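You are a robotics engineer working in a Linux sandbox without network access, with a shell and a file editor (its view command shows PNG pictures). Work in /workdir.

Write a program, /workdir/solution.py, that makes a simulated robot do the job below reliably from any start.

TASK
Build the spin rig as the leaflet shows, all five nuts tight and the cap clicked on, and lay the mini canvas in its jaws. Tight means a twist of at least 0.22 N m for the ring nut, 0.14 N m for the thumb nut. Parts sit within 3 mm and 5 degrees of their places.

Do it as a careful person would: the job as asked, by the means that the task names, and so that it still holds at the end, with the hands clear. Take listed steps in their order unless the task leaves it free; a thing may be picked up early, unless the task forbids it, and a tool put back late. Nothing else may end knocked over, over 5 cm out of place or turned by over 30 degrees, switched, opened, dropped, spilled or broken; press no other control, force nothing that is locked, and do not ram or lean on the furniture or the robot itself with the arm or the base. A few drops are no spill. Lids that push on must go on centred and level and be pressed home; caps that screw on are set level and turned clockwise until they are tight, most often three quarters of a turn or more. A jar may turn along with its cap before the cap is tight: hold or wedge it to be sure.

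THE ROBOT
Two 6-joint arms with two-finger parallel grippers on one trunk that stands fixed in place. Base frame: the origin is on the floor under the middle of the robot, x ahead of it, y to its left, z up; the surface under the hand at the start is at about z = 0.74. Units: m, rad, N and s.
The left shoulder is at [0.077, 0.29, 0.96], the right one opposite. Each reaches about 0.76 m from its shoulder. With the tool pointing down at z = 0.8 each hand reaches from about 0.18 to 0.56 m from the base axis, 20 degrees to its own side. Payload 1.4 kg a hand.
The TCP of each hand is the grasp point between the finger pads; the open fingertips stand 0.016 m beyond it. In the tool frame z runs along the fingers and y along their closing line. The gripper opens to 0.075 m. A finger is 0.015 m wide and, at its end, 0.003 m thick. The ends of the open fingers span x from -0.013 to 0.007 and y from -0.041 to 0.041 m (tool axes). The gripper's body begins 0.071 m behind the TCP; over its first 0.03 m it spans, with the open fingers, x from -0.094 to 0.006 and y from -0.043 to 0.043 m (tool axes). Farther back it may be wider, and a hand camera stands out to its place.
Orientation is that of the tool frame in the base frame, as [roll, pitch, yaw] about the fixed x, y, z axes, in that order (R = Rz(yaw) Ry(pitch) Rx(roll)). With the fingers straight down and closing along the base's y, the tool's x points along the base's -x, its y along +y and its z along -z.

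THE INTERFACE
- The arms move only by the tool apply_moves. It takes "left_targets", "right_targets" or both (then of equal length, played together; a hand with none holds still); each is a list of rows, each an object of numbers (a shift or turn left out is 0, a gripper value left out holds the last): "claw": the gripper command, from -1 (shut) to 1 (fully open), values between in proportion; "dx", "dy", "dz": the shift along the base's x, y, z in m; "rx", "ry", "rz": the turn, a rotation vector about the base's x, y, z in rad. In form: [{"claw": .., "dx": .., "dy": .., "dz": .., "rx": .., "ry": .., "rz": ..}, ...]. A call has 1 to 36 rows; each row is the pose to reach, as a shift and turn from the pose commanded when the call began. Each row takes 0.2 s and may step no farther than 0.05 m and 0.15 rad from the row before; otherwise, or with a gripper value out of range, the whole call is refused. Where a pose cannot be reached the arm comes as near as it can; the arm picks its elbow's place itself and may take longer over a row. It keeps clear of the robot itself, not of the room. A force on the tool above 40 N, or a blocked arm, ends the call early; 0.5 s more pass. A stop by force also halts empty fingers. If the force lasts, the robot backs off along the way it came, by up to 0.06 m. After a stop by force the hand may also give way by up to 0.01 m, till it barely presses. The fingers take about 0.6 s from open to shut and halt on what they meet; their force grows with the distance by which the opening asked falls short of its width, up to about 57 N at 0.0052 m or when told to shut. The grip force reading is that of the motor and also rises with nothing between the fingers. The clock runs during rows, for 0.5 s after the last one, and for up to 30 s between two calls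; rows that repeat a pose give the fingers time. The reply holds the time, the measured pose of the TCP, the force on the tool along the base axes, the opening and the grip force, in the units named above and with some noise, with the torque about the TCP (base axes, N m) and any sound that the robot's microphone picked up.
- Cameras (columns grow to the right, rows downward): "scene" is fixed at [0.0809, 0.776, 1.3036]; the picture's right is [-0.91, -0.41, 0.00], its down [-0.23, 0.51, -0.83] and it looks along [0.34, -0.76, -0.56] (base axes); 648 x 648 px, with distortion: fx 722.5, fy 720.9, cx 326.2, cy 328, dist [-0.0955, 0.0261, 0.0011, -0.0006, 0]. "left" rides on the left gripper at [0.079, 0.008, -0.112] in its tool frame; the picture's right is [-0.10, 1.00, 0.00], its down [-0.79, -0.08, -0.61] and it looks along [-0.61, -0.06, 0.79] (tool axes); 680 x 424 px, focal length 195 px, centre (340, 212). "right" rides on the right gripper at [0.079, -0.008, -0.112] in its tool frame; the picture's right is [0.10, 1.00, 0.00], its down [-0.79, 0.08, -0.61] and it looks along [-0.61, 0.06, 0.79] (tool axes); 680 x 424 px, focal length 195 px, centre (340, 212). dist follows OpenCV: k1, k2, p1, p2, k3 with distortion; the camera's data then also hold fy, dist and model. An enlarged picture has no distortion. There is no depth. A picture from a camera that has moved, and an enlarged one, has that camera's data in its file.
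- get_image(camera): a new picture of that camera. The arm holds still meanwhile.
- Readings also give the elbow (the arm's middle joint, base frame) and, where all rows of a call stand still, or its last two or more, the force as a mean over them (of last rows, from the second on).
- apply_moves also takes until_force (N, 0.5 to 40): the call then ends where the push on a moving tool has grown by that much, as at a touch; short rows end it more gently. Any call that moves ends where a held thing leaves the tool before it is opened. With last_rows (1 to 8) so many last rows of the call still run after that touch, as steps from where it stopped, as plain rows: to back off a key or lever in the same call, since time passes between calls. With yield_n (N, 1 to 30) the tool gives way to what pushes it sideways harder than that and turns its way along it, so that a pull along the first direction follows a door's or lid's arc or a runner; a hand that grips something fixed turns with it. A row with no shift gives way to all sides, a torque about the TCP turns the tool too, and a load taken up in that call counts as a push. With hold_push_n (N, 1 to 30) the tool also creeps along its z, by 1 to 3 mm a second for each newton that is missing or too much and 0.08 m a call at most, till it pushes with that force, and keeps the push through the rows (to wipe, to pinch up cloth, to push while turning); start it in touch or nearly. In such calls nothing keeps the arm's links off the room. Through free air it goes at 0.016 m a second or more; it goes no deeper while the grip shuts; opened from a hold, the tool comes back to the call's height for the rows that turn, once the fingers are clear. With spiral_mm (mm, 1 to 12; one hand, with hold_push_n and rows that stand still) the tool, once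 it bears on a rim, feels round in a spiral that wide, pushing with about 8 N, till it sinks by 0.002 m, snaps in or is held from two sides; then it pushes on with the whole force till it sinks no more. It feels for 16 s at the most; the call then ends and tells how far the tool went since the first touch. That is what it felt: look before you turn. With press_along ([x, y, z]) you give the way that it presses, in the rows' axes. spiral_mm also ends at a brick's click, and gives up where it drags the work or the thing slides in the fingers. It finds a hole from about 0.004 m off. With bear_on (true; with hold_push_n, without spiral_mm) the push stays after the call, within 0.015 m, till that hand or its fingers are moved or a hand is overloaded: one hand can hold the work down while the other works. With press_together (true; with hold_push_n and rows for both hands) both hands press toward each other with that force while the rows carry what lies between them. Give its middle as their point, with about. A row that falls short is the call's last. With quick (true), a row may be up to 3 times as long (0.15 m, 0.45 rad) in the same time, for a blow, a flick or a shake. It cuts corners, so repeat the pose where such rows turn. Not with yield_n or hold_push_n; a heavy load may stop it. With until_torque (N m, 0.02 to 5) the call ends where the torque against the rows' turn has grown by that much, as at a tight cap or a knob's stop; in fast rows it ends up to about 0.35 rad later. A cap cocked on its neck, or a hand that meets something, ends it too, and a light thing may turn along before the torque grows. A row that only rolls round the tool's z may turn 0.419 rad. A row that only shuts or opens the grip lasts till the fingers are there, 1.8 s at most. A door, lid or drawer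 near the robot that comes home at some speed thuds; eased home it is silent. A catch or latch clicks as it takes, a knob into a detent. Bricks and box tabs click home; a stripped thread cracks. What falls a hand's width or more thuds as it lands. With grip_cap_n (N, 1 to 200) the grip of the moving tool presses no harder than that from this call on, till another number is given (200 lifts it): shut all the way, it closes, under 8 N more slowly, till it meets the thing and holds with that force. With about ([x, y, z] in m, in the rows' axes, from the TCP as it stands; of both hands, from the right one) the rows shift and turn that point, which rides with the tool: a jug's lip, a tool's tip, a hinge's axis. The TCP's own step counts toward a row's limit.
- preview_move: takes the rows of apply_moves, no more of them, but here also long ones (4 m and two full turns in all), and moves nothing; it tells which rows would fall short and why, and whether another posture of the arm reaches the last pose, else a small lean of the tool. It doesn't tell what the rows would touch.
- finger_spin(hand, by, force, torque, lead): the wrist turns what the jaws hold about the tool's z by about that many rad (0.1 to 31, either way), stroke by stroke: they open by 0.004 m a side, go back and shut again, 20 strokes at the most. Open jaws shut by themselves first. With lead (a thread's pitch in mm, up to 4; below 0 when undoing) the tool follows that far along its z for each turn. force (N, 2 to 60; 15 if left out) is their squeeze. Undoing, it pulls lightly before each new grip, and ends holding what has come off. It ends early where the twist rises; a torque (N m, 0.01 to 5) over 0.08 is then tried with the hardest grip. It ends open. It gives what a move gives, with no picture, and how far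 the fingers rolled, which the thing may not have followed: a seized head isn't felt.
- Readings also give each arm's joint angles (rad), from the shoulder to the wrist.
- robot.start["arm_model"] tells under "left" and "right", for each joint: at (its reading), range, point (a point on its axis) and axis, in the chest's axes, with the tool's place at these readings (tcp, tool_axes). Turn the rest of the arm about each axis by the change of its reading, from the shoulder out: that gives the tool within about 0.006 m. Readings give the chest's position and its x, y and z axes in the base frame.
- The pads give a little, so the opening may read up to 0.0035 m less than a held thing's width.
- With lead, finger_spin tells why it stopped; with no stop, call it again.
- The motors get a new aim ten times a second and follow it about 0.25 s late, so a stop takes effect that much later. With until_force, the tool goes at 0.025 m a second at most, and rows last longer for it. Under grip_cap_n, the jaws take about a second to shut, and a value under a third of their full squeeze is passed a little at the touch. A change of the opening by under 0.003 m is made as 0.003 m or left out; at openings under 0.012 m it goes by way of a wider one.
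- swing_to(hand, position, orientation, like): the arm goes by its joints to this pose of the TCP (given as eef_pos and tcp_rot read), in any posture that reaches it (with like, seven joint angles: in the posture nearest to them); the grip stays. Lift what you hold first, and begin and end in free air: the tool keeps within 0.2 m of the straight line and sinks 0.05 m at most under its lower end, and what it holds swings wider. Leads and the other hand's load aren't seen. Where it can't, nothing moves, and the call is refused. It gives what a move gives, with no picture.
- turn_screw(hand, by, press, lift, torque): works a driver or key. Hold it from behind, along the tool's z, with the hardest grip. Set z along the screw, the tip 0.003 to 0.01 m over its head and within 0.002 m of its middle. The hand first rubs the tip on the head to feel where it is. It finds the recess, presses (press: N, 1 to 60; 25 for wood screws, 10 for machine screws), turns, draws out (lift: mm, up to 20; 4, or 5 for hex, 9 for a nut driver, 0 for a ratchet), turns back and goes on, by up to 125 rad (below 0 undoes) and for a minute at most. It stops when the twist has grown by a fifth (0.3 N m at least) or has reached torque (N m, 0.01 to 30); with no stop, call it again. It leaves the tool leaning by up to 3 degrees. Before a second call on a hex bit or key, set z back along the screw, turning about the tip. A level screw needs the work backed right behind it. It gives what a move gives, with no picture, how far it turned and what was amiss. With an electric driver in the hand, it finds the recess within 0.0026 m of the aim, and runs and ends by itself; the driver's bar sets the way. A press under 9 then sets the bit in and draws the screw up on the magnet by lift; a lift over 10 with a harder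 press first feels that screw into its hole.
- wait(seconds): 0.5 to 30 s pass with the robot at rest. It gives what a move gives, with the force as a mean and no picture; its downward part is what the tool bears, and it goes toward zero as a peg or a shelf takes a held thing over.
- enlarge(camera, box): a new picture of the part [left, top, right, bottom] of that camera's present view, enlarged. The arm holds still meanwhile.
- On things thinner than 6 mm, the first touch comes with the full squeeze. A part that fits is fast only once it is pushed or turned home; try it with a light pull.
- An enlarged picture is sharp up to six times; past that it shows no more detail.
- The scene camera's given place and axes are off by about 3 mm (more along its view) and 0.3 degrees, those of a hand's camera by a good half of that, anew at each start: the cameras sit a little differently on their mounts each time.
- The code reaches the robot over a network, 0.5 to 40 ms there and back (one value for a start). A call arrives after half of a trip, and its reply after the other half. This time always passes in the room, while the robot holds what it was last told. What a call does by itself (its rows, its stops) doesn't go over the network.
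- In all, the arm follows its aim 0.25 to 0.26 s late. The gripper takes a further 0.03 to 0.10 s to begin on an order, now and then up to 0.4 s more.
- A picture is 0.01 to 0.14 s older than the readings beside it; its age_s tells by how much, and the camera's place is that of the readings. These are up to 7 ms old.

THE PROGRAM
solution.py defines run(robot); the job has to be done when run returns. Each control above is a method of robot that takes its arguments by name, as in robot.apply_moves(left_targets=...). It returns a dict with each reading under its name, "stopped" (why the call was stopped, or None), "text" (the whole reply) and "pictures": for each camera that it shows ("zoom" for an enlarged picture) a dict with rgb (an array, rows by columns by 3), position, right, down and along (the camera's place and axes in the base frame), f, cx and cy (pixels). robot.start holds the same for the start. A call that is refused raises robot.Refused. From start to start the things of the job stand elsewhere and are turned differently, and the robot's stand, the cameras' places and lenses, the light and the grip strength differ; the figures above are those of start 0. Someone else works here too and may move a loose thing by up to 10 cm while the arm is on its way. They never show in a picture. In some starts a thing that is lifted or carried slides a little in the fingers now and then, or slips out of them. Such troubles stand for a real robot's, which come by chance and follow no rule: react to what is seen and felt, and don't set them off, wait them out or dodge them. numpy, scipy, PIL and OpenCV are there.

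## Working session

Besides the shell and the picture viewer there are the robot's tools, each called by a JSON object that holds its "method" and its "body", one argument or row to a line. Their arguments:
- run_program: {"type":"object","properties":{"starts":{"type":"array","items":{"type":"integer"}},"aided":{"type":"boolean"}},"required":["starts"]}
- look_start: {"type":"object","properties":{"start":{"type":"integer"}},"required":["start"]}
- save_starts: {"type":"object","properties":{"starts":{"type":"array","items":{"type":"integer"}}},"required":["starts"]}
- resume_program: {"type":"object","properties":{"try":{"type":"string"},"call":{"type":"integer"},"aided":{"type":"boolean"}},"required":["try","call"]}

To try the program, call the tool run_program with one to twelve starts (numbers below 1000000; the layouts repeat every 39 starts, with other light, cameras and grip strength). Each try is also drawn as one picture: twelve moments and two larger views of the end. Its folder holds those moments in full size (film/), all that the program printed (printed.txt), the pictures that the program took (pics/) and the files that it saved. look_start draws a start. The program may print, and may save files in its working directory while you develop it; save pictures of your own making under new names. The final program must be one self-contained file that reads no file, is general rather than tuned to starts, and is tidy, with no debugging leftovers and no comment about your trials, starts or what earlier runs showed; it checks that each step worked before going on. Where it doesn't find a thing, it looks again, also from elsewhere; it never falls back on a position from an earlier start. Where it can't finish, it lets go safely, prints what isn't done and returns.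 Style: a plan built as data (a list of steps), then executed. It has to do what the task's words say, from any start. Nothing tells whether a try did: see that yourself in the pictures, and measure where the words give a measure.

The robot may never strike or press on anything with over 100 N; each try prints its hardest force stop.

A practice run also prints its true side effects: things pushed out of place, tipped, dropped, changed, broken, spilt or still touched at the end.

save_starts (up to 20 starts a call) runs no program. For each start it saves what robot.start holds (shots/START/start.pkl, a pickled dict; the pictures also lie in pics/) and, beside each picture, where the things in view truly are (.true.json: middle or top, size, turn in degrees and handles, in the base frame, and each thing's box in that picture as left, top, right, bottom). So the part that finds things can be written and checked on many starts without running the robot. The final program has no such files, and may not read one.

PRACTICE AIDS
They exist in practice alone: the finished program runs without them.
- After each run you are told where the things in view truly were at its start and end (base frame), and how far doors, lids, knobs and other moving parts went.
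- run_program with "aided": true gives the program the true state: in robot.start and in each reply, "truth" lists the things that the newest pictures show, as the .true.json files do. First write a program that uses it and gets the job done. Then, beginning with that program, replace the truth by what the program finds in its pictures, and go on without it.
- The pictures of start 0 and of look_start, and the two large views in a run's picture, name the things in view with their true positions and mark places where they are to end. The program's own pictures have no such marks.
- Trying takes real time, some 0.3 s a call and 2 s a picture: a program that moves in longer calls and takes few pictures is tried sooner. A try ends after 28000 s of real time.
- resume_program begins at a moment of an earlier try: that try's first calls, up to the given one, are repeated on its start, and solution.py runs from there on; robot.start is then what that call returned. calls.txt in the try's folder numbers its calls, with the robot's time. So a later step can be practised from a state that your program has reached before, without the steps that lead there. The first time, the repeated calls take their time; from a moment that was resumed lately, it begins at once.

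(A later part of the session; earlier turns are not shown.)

```bash
cd /workdir; cat dev/go.sh dev/hooks.py dev/lg.sh
```

```text
#!/bin/bash
# usage: go.sh RUN CALL 'python body using w, x'
d=$(ls -d /workdir/runs/$1*|head -1)
cat > /workdir/solution.py <<EOF
import sys; sys.path.insert(0,'/workdir/dev')
import hooks,traceback
m=hooks.module();globals().update({k:v for k,v in m.__dict__.items() if not k.startswith('__')})
def run(robot):
    R=hooks.install(m,robot);w,x=hooks.restore(m,R,'$d/state_$2.pkl');LOG=m.LOG
    try:
$(echo "$3" | sed 's/^/        /')
    except Exception: LOG(hooks.tb());m.CHECKPOINT(w)
EOF
"""development hooks: log + overlays + checkpoints"""
import os
os.environ['OMP_NUM_THREADS']=os.environ['OPENBLAS_NUM_THREADS']='1'
import sys,time,pickle,types,glob
import numpy as np,cv2
cv2.setNumThreads(1)
np.set_printoptions(suppress=True,linewidth=200,precision=1)
def module():
    m=types.ModuleType('sol');sys.modules['sol']=m
    for f in sorted(glob.glob('/workdir/src/*.py')): exec(compile(open(f).read(),f,'exec'),m.__dict__)
    return m
class Rob:
    """counts calls and logs odd replies"""
    def __init__(s,r,log,n=0): s.r,s.start,s.Refused,s.n,s.t,s.log,s.last=r,r.start,r.Refused,n,0,log,None
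    def __getattr__(s,k):
        f=getattr(s.r,k)
        def g(**a):
            rep=f(**a);s.n+=1;s.t=rep.get('time_s',s.t);s.last=rep
            if rep.get('stopped') or 'out of reach' in rep['text'] or 'heard' in rep or k in('finger_spin',) or 'hold_push_n' in a:
                s.log('  !',k,{x:v for x,v in a.items() if 'targets' not in x},' | '.join(l for l in rep['text'].splitlines() if not l.startswith(('left_','right_','chest','time_s','left joints','right joints')))[:600])
            return rep
        return g
def install(m,robot,n=0):
    f=open('log.txt','a',buffering=1);os.makedirs('ov',exist_ok=True)
    def log(*a): print('[%d %.0fs c%.0f]'%(R.n,R.t,time.process_time()),*a,file=f)
    R=Rob(robot,log,n);m.LOG=log;m.CHECKPOINT=lambda w,x=None:save(m,w,str(R.n),x)
    sight=m.World.sight
    def sight2(w,arm,views,bodies,*a,**k):
        sg=sight(w,arm,views,bodies,*a,**k);nv=len(views);st=sg.fit.steps
        nm=lambda b:b.kind.name.split()[-1] if hasattr(b,'kind') else 'fing'
        log('  see',arm.side[0],' '.join('%s:%.2f/%d:%.1f'%(nm(b),sg.support[b],sg.count[b],1000*m.length(st[i*nv,:3])) for i,b in enumerate(bodies)))
        ims=[];fr=[m.nudged(t.frame,s) for t,s in zip(sg.terms,st)]
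        for j,v in enumerate(views):
            im=v.rgb[:,:,::-1].copy()
            for i in range(j,len(sg.terms),nv):
                t=sg.terms[i];oth=[(sg.terms[o].shape,fr[o],-.00015) for o in range(j,len(sg.terms),nv) if o!=i]
                for p in m.visible_edges(m.Term(v,t.shape,fr[i],t.blockers+oth),7)[1]: cv2.circle(im,tuple(np.round(p*16).astype(int)),12,(0,0,255) if sg.fit.support[i]>.5 else (255,0,255),-1,cv2.LINE_AA,4)
            ims.append(im)
        cv2.imwrite('ov/%04d.jpg'%R.n,np.hstack([cv2.resize(i,(round(i.shape[1]*424/i.shape[0]),424)) for i in ims]),[1,88])
        return sg
    m.World.sight=sight2
    follow=m.Arm.follow;lf=open('lags.txt','a',buffering=1)
    def follow2(a,path,*x,**k):
        b=a.motors;done=follow(a,path,*x,**k)
        if done and k.get('free',True) and k.get('rest',2): print(a.side,len(path),*np.round(np.r_[a.motors,a.motors-b,m.solve_joints(a.side,a.command)-a.motors,path[-1]-path[max(-4,-len(path))],a.joints()-path[-1]],4),file=lf)
        return done
    m.Arm.follow=follow2
    obs=m.Mating.observe
    def obs2(mt):
        obs(mt);t=R.last.get('truth') or []
        if isinstance(t,dict): t=t['things']
        b=mt.world.one(m.BASE);tb=[x for x in t if x['name']=='round rig base']
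        if tb: R.tb=np.array(tb[0]['centre'])
        if t and 'tb' in R.__dict__:
            p=mt.thing.middle()-b.middle()+R.tb;x=min(t,key=lambda x:np.linalg.norm(x['centre']-p));log('    bias',mt.thing.kind.name,(p-x['centre'])*1000,'tilt',x['tilt'],'gauge %.3f'%mt.world.gauges[mt.thing.shape].share)
    m.Mating.observe=obs2
    return R
class P(pickle.Pickler):
    def persistent_id(s,o): return s.ids.get(id(o))
class U(pickle.Unpickler):
    def persistent_load(s,k): return s.objs[k]
def shared(m,R):
    o={'robot':R}
    for k,v in m.__dict__.items():
        if isinstance(v,m.Kind): o[k]=v;o[k+'.shape']=v.shape
    for s in m.FINGERS: o['F%d'%s]=m.FINGERS[s]
    return o
def save(m,w,tag,extra=None):
    R=w.robot;p=P(open('state_%s.pkl'%tag,'wb'));p.ids={id(v):k for k,v in shared(m,R).items()};p.dump((w,R.n,extra));m.LOG('SAVED',tag)
def restore(m,R,path):
    u=U(open(path,'rb'));u.objs=shared(m,R);w,n,extra=u.load();R.n=n;w.spared=[];w.gauges=getattr(w,'gauges',None) or {k.shape:m.Gauge(w.belief,k.shape) for k in m.KIT+m.FURNITURE};[setattr(a,'friction',m.Friction()) for a in w.arms if not hasattr(a,'friction')];[setattr(a,'heard','') for a in w.arms];[setattr(t,'tight',False) for t in w.things if not hasattr(t,'tight')];w.arms[0].partner,w.arms[1].partner=w.arms[::-1];return w,extra
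def truth(R,*names):
    t=R.last.get('truth') or []
    if isinstance(t,dict): t=t['things']
    return 'TRUE '+'; '.join('%s %s yaw %s tilt %s'%(x['name'],np.round(np.array(x['centre'])*1000),x.get('yaw'),x.get('tilt')) for x in t if any(n in x['name'] for n in names))
def scene_zoom(R,point,name,half=22):
    p=R.start['pictures'].get('scene') or R.get_image(camera='scene')['pictures']['scene']
    d=np.array(point)-p['position'];z=d@p['along'];x,y=d@p['right']/z,d@p['down']/z;k=1-0.0955*(x*x+y*y);u,v=p['cx']+p['f']*x*k,p['cy']+p['f']*y*k
    im=R.enlarge(camera='scene',box=[int(u-54),int(v-54),int(u+54),int(v+54)])['pictures']['zoom']['rgb'];c=im.shape[0]//2;h=half*6
    cv2.imwrite('ov/s_%s.jpg'%name,cv2.resize(im[c-h:c+h,c-h:c+h,::-1],(440,440),interpolation=cv2.INTER_CUBIC))
def tb():
    import traceback
    t,e,b=sys.exc_info();return 'EXC %r @ '%e+' '.join('%s:%d'%(f.name,f.lineno) for f in traceback.extract_tb(b)[1:])
def near(R,p,r=0.05):
    t=R.last.get('truth') or []
    if isinstance(t,dict): t=t['things']
    return 'TRUE '+'; '.join('%s %s y%d t%s'%(x['name'].split()[-1],np.round(np.array(x['centre'])*1000).astype(int),x.get('yaw'),x.get('tilt')) for x in t if np.linalg.norm(x['centre']-p)<r)
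#!/bin/bash
# usage: lg.sh RUN [exclude-regex]
grep -Ev "${2:- see |servo}" /workdir/runs/$1*/log.txt | sed -E 's/ c[0-9]+\]/]/; s/np.float64//g; s/([0-9]\.[0-9]{3})[0-9]+/\1/g' | tr -s ' ' | cut -c1-${W:-130}
```

```bash
cd /workdir/src; cat a_head.py b_shape.py d_robot.py e_belief.py
```

```text
"""Builds the spin rig of the leaflet with two arms and lays the mini canvas in its jaws."""
import itertools
from collections import namedtuple
from contextlib import contextmanager
from functools import cached_property, lru_cache

import cv2
import numpy as np
from scipy.linalg import block_diag
from scipy.spatial import ConvexHull
from scipy.spatial.transform import Rotation

MM = 1e-3
DEG = np.pi / 180
TABLE_Z = 0.74
UP = np.array([0.0, 0.0, 1.0])


class Trouble(Exception):
    """Something did not work; the step may be tried again."""


# ---------------------------------------------------------------- rigid motions

def turn(vector):
    return cv2.Rodrigues(np.asarray(vector, float))[0]


def turn_vector(matrix):
    return Rotation.from_matrix(matrix).as_rotvec()


def pose(position=(0, 0, 0), rotation=None):
    out = np.eye(4)
    out[:3, 3] = position
    if rotation is not None:
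        out[:3, :3] = rotation
    return out


def upright(x, y, z=TABLE_Z, yaw=0.0):
    return pose((x, y, z), turn((0, 0, yaw)))


def inverse(frame):
    return pose(-frame[:3, :3].T @ frame[:3, 3], frame[:3, :3].T)


def carry(frame, points):
    return np.asarray(points, float) @ frame[:3, :3].T + frame[:3, 3]


def nudged(frame, step):
    """The frame shifted by step[:3] and turned about its own origin by step[3:], in its parent's axes."""
    return pose(frame[:3, 3] + step[:3], turn(step[3:6]) @ frame[:3, :3])


def shifted(frame, shift):
    return pose(frame[:3, 3] + shift, frame[:3, :3])


def gap(goal, frame):
    """The step that nudges frame onto goal."""
    return np.r_[goal[:3, 3] - frame[:3, 3], turn_vector(goal[:3, :3] @ frame[:3, :3].T)]


def length(vector):
    return float(np.linalg.norm(vector))


def unit(vector):
    return np.asarray(vector, float) / max(length(vector), 1e-12)


def wrap(angle, period=2 * np.pi):
    return (angle + period / 2) % period - period / 2


def yaw_of(frame):
    return float(np.arctan2(frame[1, 0] - frame[0, 1], frame[0, 0] + frame[1, 1]))


def angle_between(a, b):
    return float(np.arctan2(length(np.cross(a, b)), np.dot(a, b)))


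def aligning(a, b):
    """The smallest rotation that takes direction a to direction b."""
    return turn(unit(np.cross(a, b)) * angle_between(a, b))


def doubts(sideways, height, tilt, yaw):
    """Standard deviations of a pose, given in mm and degrees."""
    return np.array([sideways * MM, sideways * MM, height * MM, tilt * DEG, tilt * DEG, yaw * DEG])
# ---------------------------------------------------------------- shapes

class Shape:
    """A rigid thing as convex solids, which hide and collide, and the edges it shows. Sizes are given in mm."""

    def __init__(self):
        self.drums, self.hulls, self.corners = [], [], []
        self.circles, self.lines, self.sides = [], [], []

    def circle(self, radius, z, x=0.0, y=0.0):
        self.circles.append(np.array([x, y, z, radius]) * MM)
        return self

    def drum(self, radius, z0, z1, x=0.0, y=0.0, rims='both', sides=True):
        drum = np.array([x, y, radius, z0, z1]) * MM
        self.drums.append(drum)
        if sides:
            self.sides.append(drum)
        for z in {'both': (z0, z1), 'top': (z1,), 'foot': (z0,), 'none': ()}[rims]:
            self.circle(radius, z, x, y)
        return self

    def line(self, a, b):
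        self.lines.append(np.array([a, b], float) * MM)
        return self

    def hull(self, corners):
        corners = np.array(corners, float) * MM
        self.hulls.append(np.unique(np.round(ConvexHull(corners).equations, 7), axis=0))
        self.corners.append(corners)
        return self

    def prism(self, outline, y0, y1):
        """A convex outline of (x, z) corners drawn out along y."""
        for (xa, za), (xb, zb) in zip(outline, outline[1:] + outline[:1]):
            self.line((xa, y0, za), (xa, y1, za))
            for y in (y0, y1):
                self.line((xa, y, za), (xb, y, zb))
        return self.hull([(x, y, z) for x, z in outline for y in (y0, y1)])

    def block(self, x0, x1, y0, y1, z0, z1):
        """A box whose edges are not looked for."""
        return self.hull(list(itertools.product((x0, x1), (y0, y1), (z0, z1))))

    def box(self, x0, x1, y0, y1, z0, z1):
        return self.prism([(x0, z0), (x1, z0), (x1, z1), (x0, z1)], y0, y1)

    def edges(self, eye, spacing):
        """Points on all edges that an eye at this place may see, with their directions."""
        points, ways = [], []
        for x, y, z, radius in self.circles:
            count = int(np.clip(2 * np.pi * radius / spacing, 10, 120))
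            a = (np.arange(count) + 0.5) * 2 * np.pi / count
            points.append(np.c_[x + radius * np.cos(a), y + radius * np.sin(a), np.full(count, z)])
            ways.append(np.c_[-np.sin(a), np.cos(a), np.zeros(count)])
        lines = list(self.lines)
        for x, y, radius, z0, z1 in self.sides:
            away = np.hypot(eye[0] - x, eye[1] - y)
            if away > radius * 1.05:
                for side in (-1, 1):
                    a = np.arctan2(eye[1] - y, eye[0] - x) + side * np.arccos(radius / away)
                    lines.append(np.array([[x + radius * np.cos(a), y + radius * np.sin(a), z] for z in (z0, z1)]))
        for a, b in lines:
            count = int(np.clip(length(b - a) / spacing, 1, 50))
            points.append(a + np.outer((np.arange(count) + 0.5) / count, b - a))
            ways.append(np.tile(unit(b - a), (count, 1)))
        return np.vstack(points), np.vstack(ways)

    def hides(self, eye, points, margin):
        """Which points lie behind the solids, grown by margin, as seen from eye."""
        rays = points - eye
        rays[np.abs(rays) < 1e-9] = 1e-9
        hidden = np.zeros(len(points), bool)
        for x, y, radius, z0, z1 in self.drums:
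            ex, ey = eye[0] - x, eye[1] - y
            a = rays[:, 0] ** 2 + rays[:, 1] ** 2
            b = ex * rays[:, 0] + ey * rays[:, 1]
            root = b * b - a * (ex * ex + ey * ey - (radius + margin) ** 2)
            half = np.sqrt(np.maximum(root, 0))
            ta, tb = (z0 - margin - eye[2]) / rays[:, 2], (z1 + margin - eye[2]) / rays[:, 2]
            enter = np.maximum(np.maximum((-b - half) / a, np.minimum(ta, tb)), 0)
            leave = np.minimum(np.minimum((-b + half) / a, np.maximum(ta, tb)), 1)
            hidden |= (root > 0) & (enter < leave)
        for planes in self.hulls:
            speed = rays @ planes[:, :3].T
            speed[np.abs(speed) < 1e-12] = 1e-12
            t = (margin - planes[:, 3] - planes[:, :3] @ eye) / speed
            enter = np.maximum(np.where(speed < 0, t, 0).max(axis=1), 0)
            leave = np.minimum(np.where(speed > 0, t, 1).min(axis=1), 1)
            hidden |= enter < leave
        return hidden

    def distance(self, points):
        """How far points lie outside the solids, at the least."""
        out = np.full(len(points), np.inf)
        for x, y, radius, z0, z1 in self.drums:
            across = np.hypot(points[:, 0] - x, points[:, 1] - y) - radius
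            along = np.maximum(z0 - points[:, 2], points[:, 2] - z1)
            outside = np.hypot(np.maximum(across, 0), np.maximum(along, 0))
            out = np.minimum(out, outside + np.minimum(np.maximum(across, along), 0))
        for planes in self.hulls:
            out = np.minimum(out, (points @ planes[:, :3].T + planes[:, 3]).max(axis=1))
        return out

    @lru_cache(None)
    def skin(self, spacing):
        """Points all over the solids, about this far apart."""
        points = []
        for x, y, radius, z0, z1 in self.drums:
            heights = np.linspace(z0, z1, int((z1 - z0) / spacing) + 2)
            rings = [(radius, z) for z in heights] + [(r, z) for r in np.arange(0, radius, spacing) for z in (z0, z1)]
            for r, z in rings:
                a = np.linspace(0, 2 * np.pi, max(int(2 * np.pi * r / spacing), 8), endpoint=False)
                points.append(np.c_[x + r * np.cos(a), y + r * np.sin(a), np.full(len(a), z)])
        for corners in self.corners:
            points.insert(0, corners)
            for triangle in corners[ConvexHull(corners).simplices]:
                n = int(np.ptp(triangle, axis=0).max() / spacing) + 1
                points.append(np.array([(i, j, n - i - j) for i in range(n + 1) for j in range(n + 1 - i)]) @ triangle / n)
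        points = np.vstack(points)
        _, first = np.unique(np.round(points / (0.6 * spacing)), axis=0, return_index=True)
        return np.vstack(self.corners + [points[first]])

    @cached_property
    def ball(self):
        """Middle and radius of a ball round the shape."""
        points = np.vstack(self.corners + [[(x + r * np.cos(a), y + r * np.sin(a), z) for a in np.arange(8) * np.pi / 4
                                            for z in (z0, z1)] for x, y, r, z0, z1 in self.drums])
        middle = (points.min(axis=0) + points.max(axis=0)) / 2
        return middle, np.linalg.norm(points - middle, axis=1).max()
# ---------------------------------------------------------------- the robot's build

SHOULDERS = {'left': np.array([0.06, 0.3, 0.96]), 'right': np.array([0.06, -0.3, 0.96])}
SHOULDER_OUT, UPPER_ARM, FOREARM, WRIST, ELBOW_BEND = 0.02, 0.264, 0.25224, 0.074, 0.24013
TOOL_POINT = np.array([0.044, 0.0, 0.1663])
JOINT_LOW = np.array([-2.4, -1.536, 0.42, -1.536, -1.536, -2.059])
JOINT_HIGH = np.array([2.4, 2.059, 3.054, 1.536, 1.536, 2.059])
JOINT_AXES = (2, 1, 1, 1, 0, 2)
LINK_LOADS = ((1, 12.0, UPPER_ARM / 2), (2, 10.0, FOREARM / 2), (3, 6.0, 0.04), (5, 10.0, 0.06))
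FULL_OPENING = 0.075
FINGER_END = 0.016


def link_frames(side, joints):
    """The frames of the six links and of the tool, for one posture or many."""
    joints = np.asarray(joints, float)
    angles = joints + (0, 0, -ELBOW_BEND, ELBOW_BEND, 0, 0)
    places = (SHOULDERS[side], (SHOULDER_OUT, 0, 0), (0, 0, UPPER_ARM), (0, 0, FOREARM), (0, 0, WRIST), (0, 0, 0))
    frame, frames = np.eye(4), []
    for i, (axis, place) in enumerate(zip(JOINT_AXES, places)):
        step = np.tile(pose(place), joints.shape[:-1] + (1, 1))
        a, b = (axis + 1) % 3, (axis + 2) % 3
        step[..., a, a] = step[..., b, b] = np.cos(angles[..., i])
        step[..., b, a] = np.sin(angles[..., i])
        step[..., a, b] = -step[..., b, a]
        frame = frame @ step
        frames.append(frame)
    return np.stack(frames + [frame @ pose(TOOL_POINT)], axis=-3)


def tool_frame(side, joints):
    return link_frames(side, joints)[..., 6, :, :]


def solve_joints(side, tool):
    """The joint angles for one tool pose or many; the elbow's is out of range where the arm is too short."""
    wrist = tool[..., :3, 3] - tool[..., :3, :3] @ TOOL_POINT - SHOULDERS[side]
    swing = np.arctan2(wrist[..., 1], wrist[..., 0])
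    cos, sin = np.cos(swing)[..., None], np.sin(swing)[..., None]
    outward, sideways = cos * tool[..., 0, :3] + sin * tool[..., 1, :3], cos * tool[..., 1, :3] - sin * tool[..., 0, :3]
    pitch = np.arctan2(outward[..., 2], tool[..., 2, 2]) % (2 * np.pi)
    out = np.hypot(wrist[..., 0], wrist[..., 1]) - SHOULDER_OUT - WRIST * np.sin(pitch)
    up = wrist[..., 2] - WRIST * np.cos(pitch)
    bend = np.arccos(np.clip((out ** 2 + up ** 2 - UPPER_ARM ** 2 - FOREARM ** 2) / (2 * UPPER_ARM * FOREARM), -1, 1))
    shoulder = np.arctan2(out, up) - np.arctan2(FOREARM * np.sin(bend), UPPER_ARM + FOREARM * np.cos(bend))
    return np.stack([swing, shoulder, bend + ELBOW_BEND, pitch - shoulder - bend - ELBOW_BEND,
                     -np.arcsin(np.clip(sideways[..., 2], -1, 1)), np.arctan2(sideways[..., 0], sideways[..., 1])], axis=-1)


def gravity_torques(frames):
    """Roughly what each joint bears, in N m."""
    torques = np.zeros(frames.shape[:-3] + (6,))
    for link, weight, along in LINK_LOADS:
        middle = frames[..., link, :3, 3] + along * frames[..., link, :3, 2]
        for joint in range(1, link + 1):
            moment = np.cross(middle - frames[..., joint, :3, 3], -weight * UP)
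            torques[..., joint] += np.sum(moment * frames[..., joint, :3, JOINT_AXES[joint]], axis=-1)
    return torques


def hand_pose(position, heading, tilt=0.0):
    """The tool with its camera looking toward heading, and its fingers leaning that way by tilt from straight down."""
    return pose(position, turn((0, 0, heading)) @ turn((0, np.pi - tilt, 0)))


def finger_shape(sign):
    """One finger in tool axes, its pad at y = 0."""
    levels = ((16, -5, 5.5, 3), (-11, -25, 6.5, 8.5), (-55, -60, 7.5, 27))
    shape = Shape()
    for pair in zip(levels, levels[1:]):
        shape.hull([(x, sign * y, z) for z, x0, x1, thick in pair for x in (x0, x1) for y in (0, thick)])
    for a, b in (((-4.8, 0, 16), (-34.8, 0, -24)), ((5.5, 0, 15.6), (-4.8, 0, 16)),
                 ((5.5, 2.8, 15.9), (5.5, 7.9, -10.8)), ((5.5, 7.9, -10.8), (5.5, 13.3, -21.5))):
        shape.line(np.multiply(a, (1, sign, 1)), np.multiply(b, (1, sign, 1)))
    return shape


FINGERS = {sign: finger_shape(sign) for sign in (-1, 1)}
FINGER_ROOTS = {sign: Shape().block(-95, 8, 0, sign * 28, -71, -55) for sign in (-1, 1)}
PALM = Shape().block(-92, 2, -50, 50, -95, -58).drum(31, -200, -95, -44).block(-100, -70, -16, 16, -132, -95)
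CAMERA_STALK = Shape().block(-15, 70, -14, 14, -133, -113).block(68, 106, -22, 22, -142, -103)
ARM_LINKS = {1: Shape().block(-38, 38, -42, 42, 20, 300),
             2: Shape().hull([(x, y, z) for z, x0 in ((-40, -95), (285, -38)) for x in (x0, 38) for y in (-42, 42)]),
             3: Shape().block(-82, 36, -36, 36, -35, 108)}
PLATFORM = Shape().block(-75, 167, -437, 437, 788, 855).drum(45, 855, 1500)
PEDESTALS = Shape().drum(68, 855, 1060, 60, 300).drum(68, 855, 1060, 60, -300)
# ---------------------------------------------------------------- what is known of where things are

def moved_about(slopes, origin, point):
    """Slopes of a rigid motion about origin, restated about point."""
    return np.vstack([slopes[:3] + np.cross(slopes[3:].T, point - origin).T, slopes[3:]])


class Belief:
    """The joint uncertainty of all that is estimated: the errors of both arms and the poses of all bodies."""

    def __init__(self):
        self.cov = np.zeros((0, 0))
        self.members = []

    def enrol(self, member, sigma):
        member.slot = np.arange(len(self.cov), len(self.cov) + len(sigma))
        self.cov = block_diag(self.cov, np.diag(np.square(sigma)))
        self.members.append(member)

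    def fade(self, slot, keep, sigma):
        """Keeps this share of what is known of some numbers and adds fresh doubt."""
        self.cov[slot] *= keep
        self.cov[:, slot] *= keep
        self.cov[slot, slot] += np.square(sigma)

    def slopes(self, camera, body):
        """How the body's pose before the camera depends on all estimated numbers."""
        point, back = body.frame()[:3, 3], camera.frame()[:3, :3].T
        slopes = body.slopes(point) - camera.slopes(point)
        return np.vstack([back @ slopes[:3], back @ slopes[3:]])

    def absorb(self, slopes, cov, information, pull):
        """Takes in a measurement of quantities with these slopes and this expected scatter."""
        gain = np.linalg.solve((np.eye(len(cov)) + information @ cov).T, slopes @ self.cov).T
        change = gain @ pull
        self.cov -= gain @ information @ slopes @ self.cov
        self.cov = (self.cov + self.cov.T) / 2
        for member in self.members:
            member.correct(change[member.slot])


class Body:
    """Something with an uncertain pose on its parent: another body, an arm, or None for the room."""

    def __init__(self, belief, shape, parent, local, sigma):
        self.belief, self.shape, self.parent, self.local = belief, shape, parent, local
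        belief.enrol(self, sigma)

    def frame(self):
        return self.local if self.parent is None else self.parent.frame() @ self.local

    def put(self, parent, frame, sigma):
        """Starts afresh from this pose in the room, riding on parent."""
        self.parent, self.local = parent, frame if parent is None else inverse(parent.frame()) @ frame
        self.belief.fade(self.slot, 0, sigma)

    def doubt(self, sigma):
        self.belief.fade(self.slot, 1, sigma)

    def slopes(self, point):
        if self.parent is None:
            slopes, axes = np.zeros((6, len(self.belief.cov))), np.eye(3)
        else:
            slopes, axes = self.parent.slopes(point), self.parent.frame()[:3, :3]
        slopes[:, self.slot] += moved_about(block_diag(axes, axes), self.frame()[:3, 3], point)
        return slopes

    def correct(self, change):
        self.local = nudged(self.local, change)


class Gauge:
    """The share by which all things of one shape look farther off than they are, because their outline looks smaller."""

    def __init__(self, belief, shape):
        self.share = 0.0
        belief.enrol(self, [0.2 * MM / shape.ball[1]])

    def correct(self, change):
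        self.share += change[0]
```

```bash
cd /workdir/src; cat f_arm.py g_parts.py h_world.py
```

```text
# ---------------------------------------------------------------- one arm

OFFSET, SAG, PLAY, WOBBLE = (slice(6 * i, 6 * i + 6) for i in range(4))
FOOT_SHIFT, TOOL_SHIFT = slice(24, 27), slice(27, 30)
WOBBLE_SIGMA = np.array([1.5, 2.0, 2.0, 3.0, 3.0, 3.0]) * 1e-3
ARM_SIGMA = np.r_[0.015, 0.02, 0.025, 0.05, 0.05, 0.06, 0, 0.002, 0.004, 0.015, 0.015, 0, [0.0012] * 6,
                  WOBBLE_SIGMA, [2 * MM] * 3, [2 * MM] * 3]
HALF_PLAY = 0.002
LAG_TERMS = np.array([[0, 0, 5.8, 0], [-1.5, -0.3, 3.5, 2], [-2, 0, 5.5, 1.9], [0, -3, 10, 4], [0, -22, 6.7, 32], [0, 0, 10.5, 0]]) * 1e-3
LAG_SIGMA = np.array([[2, 0, 2, 0], [3, 0.4, 3, 0.4], [3, 0.7, 3, 0.6], [3, 8, 3, 8], [2, 10, 2, 10], [2, 0, 3, 0]]) * 1e-3
LAG_SCATTER = np.array([2.5, 4.5, 6.5, 5, 3, 3.5]) * 1e-3
STILL = 0.0012
STIFFNESS = np.array([80.0, 80.0, 80.0, 10.0, 10.0, 10.0])
ROW_SHIFT, ROW_TURN, MOST_ROWS = 0.047, 0.14, 36
ROW_KEYS = ('dx', 'dy', 'dz', 'rx', 'ry', 'rz')


class Friction:
    """Learns how far each motor trails its aim, by the way it runs and the load it bears."""

    def __init__(self):
        self.terms, self.cov = LAG_TERMS.copy(), np.array([np.diag(sigma ** 2) for sigma in LAG_SIGMA])

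    @staticmethod
    def causes(load, way):
        return np.stack(np.broadcast_arrays(1.0, load, way, way * np.abs(load)), axis=-1)

    def lag(self, load, way):
        return np.sum(self.causes(load, way) * self.terms, axis=-1)

    def learn(self, load, way, lag, moved):
        surprise = np.clip(lag - self.lag(load, way), -2.5 * LAG_SCATTER, 2.5 * LAG_SCATTER)
        for joint in np.flatnonzero(moved | (way * surprise > LAG_SCATTER)):
            causes, cov = self.causes(load, way)[joint], self.cov[joint] + np.diag([0.0005, 0, 0.0005, 0]) ** 2
            gain = cov @ causes / (causes @ cov @ causes + LAG_SCATTER[joint] ** 2)
            self.terms[joint] += gain * surprise[joint]
            self.cov[joint] = cov - np.outer(gain, causes @ cov)


class Arm:
    """Moves one arm, knows how its links stand against the readings, and makes up for friction and play."""

    def __init__(self, robot, side, belief):
        self.robot, self.side, self.belief = robot, side, belief
        self.errors = np.zeros(len(ARM_SIGMA))
        self.errors[PLAY] = HALF_PLAY * np.array([1, 0.3, 0.3, 1, 1, 1])
        self.friction = Friction()
        self.last_way = np.zeros(6)
        self.motors = self.motors_in(robot.start)
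        self.command, self.claw, self.partner = None, 1.0, None
        self.grasp, self.held, self.heard = None, None, ''
        belief.enrol(self, ARM_SIGMA)
        self.fingers = {sign: Body(belief, FINGERS[sign], self, np.eye(4), np.zeros(6)) for sign in FINGERS}
        self.read(robot.start)
        picture = robot.start['pictures'][side]
        axes = Rotation.from_matrix(np.column_stack([picture['right'], picture['down'], picture['along']]))
        mount = inverse(tool_frame(side, self.motors)) @ pose(picture['position'], axes.as_matrix())
        self.camera = Body(belief, None, self, mount, doubts(2, 2, 0.2, 0.2))
        self.lens = View.of(picture)

    def motors_in(self, reply):
        rotation = Rotation.from_euler('xyz', reply[self.side + '_tcp_rot']).as_matrix()
        return solve_joints(self.side, pose(reply[self.side + '_eef_pos'], rotation))

    def read(self, reply):
        motors = self.motors_in(reply)
        travel = motors - self.motors
        self.take_stance(motors, np.clip(self.last_way + travel * (np.abs(travel) > 0.0006) / HALF_PLAY, -1, 1),
                         reply[self.side + '_opening'])
        self.force, self.torque = np.array(reply[self.side + '_ft_force']), np.array(reply[self.side + '_torque'])

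    def stance(self):
        return self.motors, self.last_way, self.opening

    def take_stance(self, motors, last_way, opening):
        """Notes where the motors stand; the farther they have gone, the less is known of the links' wobble."""
        keep = np.exp(-np.abs(motors - self.motors).max() / 0.8)
        self.errors[WOBBLE] *= keep
        self.belief.fade(self.slot[WOBBLE], keep, np.sqrt((1 - keep ** 2) * WOBBLE_SIGMA ** 2 + 0.0005 ** 2))
        self.motors, self.last_way, self.opening, self.known = motors, last_way, opening, None
        for sign, finger in self.fingers.items():
            finger.local = pose((0, sign * opening / 2, 0))

    def in_range(self, joints, margin=0.04):
        return np.clip(joints, JOINT_LOW + self.errors[OFFSET] + margin, JOINT_HIGH + self.errors[OFFSET] - margin)

    def load(self, joints):
        return gravity_torques(link_frames(self.side, joints))

    def twist(self, joints):
        """How far the links stand from the motors' angles, play aside."""
        return self.errors[OFFSET] + self.errors[WOBBLE] + self.errors[SAG] * self.load(joints)

    def joints(self):
        if self.known is None:
            joints = self.motors + self.twist(self.motors) - self.errors[PLAY] * self.last_way
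            self.known = joints, self.tool_at(joints)
        return self.known[0].copy()

    def frame(self):
        self.joints()
        return self.known[1]

    def tool_at(self, joints):
        return pose(self.errors[FOOT_SHIFT]) @ tool_frame(self.side, joints) @ pose(self.errors[TOOL_SHIFT])

    def joints_for(self, tool):
        return solve_joints(self.side, pose(-self.errors[FOOT_SHIFT]) @ tool @ pose(-self.errors[TOOL_SHIFT]))

    def leeway(self, joints):
        """How far the nearest motor is from the end of its range."""
        motors = joints - self.errors[OFFSET]
        return np.minimum(motors - JOINT_LOW, JOINT_HIGH - motors).min(axis=-1)

    def slopes(self, point):
        frames = link_frames(self.side, self.joints())
        axes = np.array([frames[i, :3, axis] for i, axis in enumerate(JOINT_AXES)])
        by_joint = np.vstack([np.cross(axes, point - frames[:6, :3, 3]).T, axes.T])
        slopes = np.zeros((6, len(self.belief.cov)))
        slopes[:, self.slot] = np.hstack([by_joint, by_joint * gravity_torques(frames), -by_joint * self.last_way, by_joint,
                                          np.eye(6, 3), np.vstack([frames[6, :3, :3], np.zeros((3, 3))])])
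        return slopes

    def correct(self, change):
        self.errors, self.known = self.errors + change, None

    def call(self, name, **arguments):
        """Any control of the robot that leaves this arm's commanded pose unknown."""
        self.command = None
        reply = getattr(self.robot, name)(**arguments)
        self.read(reply)
        self.heard += str(reply.get('heard', ''))
        return reply

    def anchor(self):
        """Makes the pose in which the arm stands its commanded pose."""
        aim = tool_frame(self.side, np.clip(self.motors + self.friction.lag(self.load(self.motors), 0), JOINT_LOW + 0.004, JOINT_HIGH - 0.004))
        self.call('swing_to', hand=self.side, position=aim[:3, 3].tolist(),
                  orientation=Rotation.from_matrix(aim[:3, :3]).as_euler('xyz').tolist())
        self.command = aim

    def send(self, aims, **options):
        """Commands these tool poses, one a row. Tells whether all rows ran."""
        aims = list(aims)
        while aims:
            steps = [gap(aim, self.command) for aim in aims[:MOST_ROWS]]
            steps = list(itertools.takewhile(lambda step: length(step[3:]) < 2.9, steps))
            rows = [dict(zip(ROW_KEYS, step.tolist()), claw=self.claw) for step in steps]
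            reply = self.call('apply_moves', **{self.side + '_targets': rows}, **options)
            if reply['stopped'] or 'out of reach' in reply['text']:
                self.partner.command = None
                return False
            self.command, aims = aims[len(rows) - 1], aims[len(rows):]
        return True

    def bend_for(self, force, point):
        """How far the motors must be aimed beyond their places to push with this force at a point."""
        frames = link_frames(self.side, self.joints())
        return np.array([np.cross(frames[i, :3, axis], point - frames[i, :3, 3]) @ force for i, axis in enumerate(JOINT_AXES)]) / STIFFNESS

    def follow(self, path, rest=2, free=True, bend=np.zeros(6), **options):
        """Takes the links through these joint angles, one a row. Tells whether all rows ran."""
        if self.command is None:
            self.anchor()
        lean = np.atleast_2d(bend)[-1]
        at, way, before, places, ways = self.joints(), np.sign(lean) * (np.abs(lean) > STILL), self.motors, [], []
        for joints in path:
            moving = np.abs(joints - at) > STILL
            way = np.where(moving, np.sign(joints - at), way)
            at = np.where(moving | (way * (joints - at) > 0), joints, at)
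            places.append(at)
            ways.append(way)
        places, ways, aims = np.array(places), np.array(ways), [solve_joints(self.side, self.command)]
        motors = places - self.twist(places) + self.errors[PLAY] * np.where(ways == 0, self.last_way, ways)
        for aim in np.clip(motors + bend + self.friction.lag(self.load(places), ways), JOINT_LOW + 0.004, JOINT_HIGH - 0.004):
            aims += list(self.rows_between(aims[-1], aim))
        done = self.send(tool_frame(self.side, np.array(aims[1:] + aims[-1:] * rest)), **options)
        if done and len(path) > 3:
            self.last_way = np.where(np.abs(path[-1] - path[-4]) > 0.02, way, self.last_way)
            self.known = None
        if done and free and rest:
            self.friction.learn(self.load(at), way, aims[-1] - self.motors, way * (self.motors - before) > 0.004)
        return done

    def rows_between(self, start, end):
        """Joint angles from start to end in as few rows as the robot takes."""
        for count in itertools.count(1):
            joints = np.linspace(start, end, count + 1)
            tools = tool_frame(self.side, joints)
            steps = [gap(b, a) for a, b in zip(tools, tools[1:])]
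            if all(length(step[:3]) < ROW_SHIFT and length(step[3:]) < ROW_TURN for step in steps):
                return joints[1:]

    def open_to(self, opening):
        self.claw = float(np.clip(2 * opening / FULL_OPENING - 1, -1, 1))
        self.work_fingers()

    def shut(self, force):
        self.claw = -1.0
        self.work_fingers(grip_cap_n=force)

    def work_fingers(self, **options):
        if self.command is None:
            self.anchor()
        self.send([self.command], **options)

    def picture(self, box=None):
        reply = self.robot.get_image(camera=self.side) if box is None else self.robot.enlarge(camera=self.side, box=box)
        return View.of(next(iter(reply['pictures'].values())))
# ---------------------------------------------------------------- the kit

def ring_shape(outer, inner, height):
    return Shape().drum(outer, 0, height).circle(inner, height).circle(inner, 0)


def hub_shape():
    shape = Shape().drum(29, 0, 8).drum(10.6, 8, 38, rims='foot').drum(9, 38, 39.5, rims='top', sides=False).circle(7.2, 39.5)
    for x in (-23, 23):
        shape.drum(2.5, 8, 13.4, x)
    return shape


def bar_shape(notch_on_top):
    shape = Shape().box(-128, -15.4, -15, 15, 0, 10).box(15.4, 128, -15, 15, 0, 10)
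    shape.box(-15.4, 15.4, -15, 15, *((0, 5) if notch_on_top else (5, 10))).circle(11.2, 5 if notch_on_top else 10)
    for sign in (-1, 1):
        shape.drum(3, 10, 26, sign * 113, rims='foot').circle(2, 27, sign * 113)
        shape.drum(2.5, 10, 14, sign * 92)
        if notch_on_top:
            shape.circle(3.1, 10, sign * 23)
    return shape


def jaw_shape():
    shape = Shape().box(-31.5, -10, -11, 11, 0, 28).box(-10, 31.5, -11, 11, 0, 5.5)
    return shape.prism([(-17, 28), (-10, 28), (-10, 40), (-13.5, 40), (-17, 36)], -11, 11).circle(2.9, 5.5, -0.7).circle(3.55, 5.5, 20.2)


RIBS = np.array([-79.5, -26.5, 26.5, 79.5])


def board_shape():
    shape = Shape().box(-107.5, 107.5, -29, 29, 0, 4)
    for x in RIBS:
        shape.box(x - 3, x + 3, -23, 23, 4, 12)
    return shape


def stand_shape():
    shape = Shape().prism([(0, 0), (3, 0), (153, 259), (150, 260)], -210, 210)
    return shape.hull([(x, y, z) for x, z in ((3, 0), (170, 0), (150, 255)) for y in (-205, 205)])


def lying(shape, roll=0.0, pitch=0.0, above=0.0):
    """The pose of a shape that is turned by these degrees and rests so many mm above the table, its middle over the origin."""
    rotation = turn((0, pitch * DEG, 0)) @ turn((roll * DEG, 0, 0))
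    middle = rotation @ (0, 0, shape.ball[0][2])
    return pose((-middle[0], -middle[1], above * MM - (shape.skin(0.004) @ rotation[2]).min()), rotation)


class Kind:
    """A sort of thing. period is the turn after which it looks the same, 0 if it is round; usual and fallen tell how it may lie."""

    def __init__(self, name, count, shape, colour, period=0.0, usual=((0, 0, 0),), fallen=()):
        self.name, self.count, self.shape, self.colour, self.period = name, count, shape, colour, period
        self.usual, self.fallen = ([lying(shape, *way) for way in ways] for ways in (usual, fallen))

    def on_rib(self, frame):
        return len(self.usual) > 1 and abs(carry(frame, self.shape.ball[0])[2] - TABLE_Z - 0.014) < 0.006

    def doubts_at(self, frame, sideways):
        """How well the pose of a thing is known that was found lying so."""
        if self.on_rib(frame):
            return doubts(sideways, 1.5, 6, 20)
        if abs(frame[2, 2]) < 0.99:
            return doubts(sideways, 0.5, 2, 10)
        return doubts(sideways, 0.15, 0.1, 3 if self.shape.ball[1] > 0.07 else 7)


HUB_SEAT = 46
ON_RIB = ((0, 0, 12), (0, 25, 4))
FLAT, ON_EDGE, UPSIDE_DOWN = (0, 0, 0), (90, 0, 0), (180, 0, 0)
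BASE = Kind('base', 1, Shape().drum(80, 0, 10).drum(18, 10, 29).circle(17, 30).drum(4, 30, 86)
            .drum(2.8, 86, 91, rims='top').circle(1.9, 92), 'dark')
WASHER = Kind('bearing washer', 2, ring_shape(16, 4.4, 5), 'grey', usual=ON_RIB, fallen=[FLAT])
CAGE = Kind('ball cage', 1, Shape().drum(16, 1, 5).circle(4.4, 5).circle(4.4, 1).drum(3, 0, 1, rims='none', sides=False), 'yellow', usual=ON_RIB, fallen=[FLAT])
BUSH = Kind('bush', 1, ring_shape(7, 4.15, 38), 'bronze', fallen=[ON_EDGE])
SLEEVE = Kind('splash sleeve', 1, ring_shape(23, 18.5, 34), 'grey', fallen=[ON_EDGE])
HUB = Kind('hub', 1, hub_shape(), 'dark', np.pi, fallen=[(121.5, 0, 0)])
LOWER_BAR = Kind('lower bar', 1, bar_shape(True), 'blue', np.pi, fallen=[ON_EDGE])
UPPER_BAR = Kind('upper bar', 1, bar_shape(False), 'yellow', np.pi, fallen=[ON_EDGE])
WIDE_WASHER = Kind('wide washer', 1, ring_shape(20, 11, 4), 'grey', usual=ON_RIB, fallen=[FLAT])
RING_NUT = Kind('ring nut', 1, ring_shape(17.5, 11.05, 12), 'red', fallen=[ON_EDGE])
CAP = Kind('cap', 1, Shape().drum(9, 0, 11), 'dark', fallen=[ON_EDGE])
JAW = Kind('jaw', 4, jaw_shape(), 'grey', 2 * np.pi, fallen=[ON_EDGE, (-90, 0, 0), (0, -90, 0)])
THUMB_NUT = Kind('thumb nut', 4, ring_shape(9.3, 3.25, 11), 'yellow', fallen=[ON_EDGE])
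CANVAS = Kind('canvas', 1, Shape().box(-75, 75, -75, 75, 0, 16), 'white', np.pi / 2, usual=[(0, 0, 47)], fallen=[FLAT])
BOARD = Kind('washer board', 1, board_shape(), 'any', np.pi)
STAND = Kind('leaflet stand', 1, stand_shape(), 'grey', 2 * np.pi)
RISER = Kind('drying block', 1, Shape().drum(50, 0, 60), 'any')
KIT = (CANVAS, BASE, LOWER_BAR, UPPER_BAR, HUB, JAW, SLEEVE, RING_NUT, WIDE_WASHER, CAGE, WASHER, BUSH, THUMB_NUT, CAP)
FURNITURE = (STAND, BOARD, RISER)
# ---------------------------------------------------------------- the scene as it is known

ROUNDS = ((1, 4), (1, 3), (0, 3), (0, 2), (0, 2))
SEEN = 0.5
Sighting = namedtuple('Sighting', 'terms slopes cov fit support count')


def shape_doubt(term):
    """How far a fit may be off because edges are blurred and the shape is not quite true, mostly along the line of sight."""
    along = np.r_[term.frame[:3, 3], 0, 0, 0] * (0.001 + 0.04 * MM / term.shape.ball[1])
    return np.diag(doubts(0.06, 0.06, 0.1, 0.1) ** 2) + np.outer(along, along)


class Thing(Body):
    def __init__(self, belief, kind):
        super().__init__(belief, kind.shape, None, np.eye(4), np.zeros(6))
        self.kind, self.known, self.fitted, self.tight = kind, False, False, False

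    def found(self, frame):
        """Takes it to lie about there, on the table or on what it came on."""
        self.put(None, frame, self.kind.doubts_at(frame, 5))
        self.known = True

    def lose(self):
        """Keeps where it was last seen as the place to search from."""
        self.put(None, self.frame(), np.zeros(6))
        self.known = self.fitted = False

    def rides_on(self, carrier):
        return self.parent is carrier or (isinstance(self.parent, Thing) and self.parent.rides_on(carrier))

    @contextmanager
    def turned(self, angle):
        """For a while, supposes it turned about its own axis."""
        local, self.local = self.local, self.local @ upright(0, 0, 0, angle)
        yield
        self.local = local

    def middle(self):
        return carry(self.frame(), self.shape.ball[0])


class World:
    """Both arms and all things, and the means to check them against pictures."""

    def __init__(self, robot):
        self.robot, self.belief, self.rng = robot, Belief(), np.random.default_rng(0)
        self.arms = [Arm(robot, side, self.belief) for side in SHOULDERS]
        self.arms[0].partner, self.arms[1].partner = self.arms[::-1]
        self.things = [Thing(self.belief, kind) for kind in KIT + FURNITURE for _ in range(kind.count)]
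        self.gauges = {kind.shape: Gauge(self.belief, kind.shape) for kind in KIT + FURNITURE}
        self.spared = []

    @contextmanager
    def sparing(self, shape, frame):
        """For a while, supposes this room to be taken."""
        self.spared.append((shape, frame, 0.0))
        yield
        self.spared.pop()

    def all(self, kind):
        return [thing for thing in self.things if thing.kind is kind]

    def one(self, kind):
        return self.all(kind)[0]

    def rotor(self):
        hub = self.one(HUB)
        return [thing for thing in self.things if thing.fitted and (thing is hub or thing.rides_on(hub))]

    def loosen_rotor(self, yaw, tilt=0.2):
        """Allows for the hub having turned and rocked by about so many degrees, with all that is on it."""
        if self.one(HUB).fitted:
            self.one(HUB).doubt(doubts(0.3 * tilt, 0.2 * tilt, tilt, yaw))
        if self.one(UPPER_BAR).fitted:
            self.one(UPPER_BAR).doubt(doubts(0.03, 0, 0.02, 0.2))

    def settle_rotor(self):
        """Takes the rotor to stand level on its bearing, as it does when no hand bears on it."""
        hub, base = self.one(HUB), self.one(BASE)
        if hub.fitted:
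            hub.put(base, base.frame() @ upright(0, 0, HUB_SEAT * MM, yaw_of(hub.local)), doubts(0.4, 0.2, 0.4, 3))

    def robot_solids(self, arm):
        """The shapes of an arm but for its camera, with their poses."""
        frames, tool = link_frames(arm.side, arm.joints()), arm.frame()
        solids = [(shape, frames[link]) for link, shape in ARM_LINKS.items()] + [(PALM, tool)]
        return solids + [(shapes[sign], finger.frame()) for sign, finger in arm.fingers.items()
                         for shapes in (FINGERS, FINGER_ROOTS)]

    def blockers(self, arm, but=()):
        """All that may hide something from this arm's camera, but for the bodies named."""
        other, back = arm.partner, inverse(arm.camera.frame())
        own = [body.shape for body in but if body.parent is arm]
        solids = [(shape, frame, 1.0 * MM) for shape, frame in self.robot_solids(arm)[2:] if shape not in own]
        solids += [(shape, frame, 6 * MM) for shape, frame in self.robot_solids(other) + [(CAMERA_STALK, other.frame()), (PLATFORM, np.eye(4))]]
        solids += [(thing.shape, thing.frame(), -0.2 * MM if thing.kind in (BOARD, RISER, BASE) else 0.3 * MM)
                   for thing in self.things if thing.known and thing not in but]
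        return [(shape, back @ frame, margin) for shape, frame, margin in solids]

    def sight(self, arm, views, bodies, rounds=ROUNDS, draws=700):
        """Fits bodies to pictures that this arm has just taken, without yet believing the outcome."""
        back, blockers = inverse(arm.camera.frame()), self.blockers(arm, bodies)
        terms, slopes = [], []
        for body in bodies:
            frame, slope = back @ body.frame(), self.belief.slopes(arm.camera, body)
            if body.shape in self.gauges:
                slope[:3, self.gauges[body.shape].slot] = frame[:3, 3:]
                frame[:3, 3] *= 1 + self.gauges[body.shape].share
            near = [item for item in blockers if may_cover(body.shape, frame, *item[:2])]
            terms += [Term(view, body.shape, frame, near) for view in views]
            slopes += [slope] * len(views)
        slopes = np.vstack(slopes)
        cov = slopes @ self.belief.cov @ slopes.T + block_diag(*[
            np.tile(shape_doubt(term), (len(views), len(views))) for term in terms[::len(views)]])
        fit = fit_edges(terms, cov, rounds, search_all(terms, cov, len(views), self.rng, draws) if draws else None)
        counts = fit.counts.reshape(len(bodies), -1).sum(axis=1)
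        support = (fit.support * fit.counts).reshape(len(bodies), -1).sum(axis=1) / np.maximum(counts, 1)
        return Sighting(terms, slopes, cov, fit, dict(zip(bodies, support)), dict(zip(bodies, counts)))

    def believe(self, sighting, least=SEEN):
        """Takes in the fits of those bodies that were well seen, and tells which these are."""
        seen = [body for body, support in sighting.support.items() if support > least and sighting.count[body] >= 12]
        sound = np.repeat([body in seen for body in sighting.support], len(sighting.terms) // len(sighting.support))
        self.belief.absorb(sighting.slopes, sighting.cov, block_diag(*sighting.fit.information * sound[:, None, None]),
                           (sighting.fit.pull * sound[:, None]).ravel())
        return seen
```

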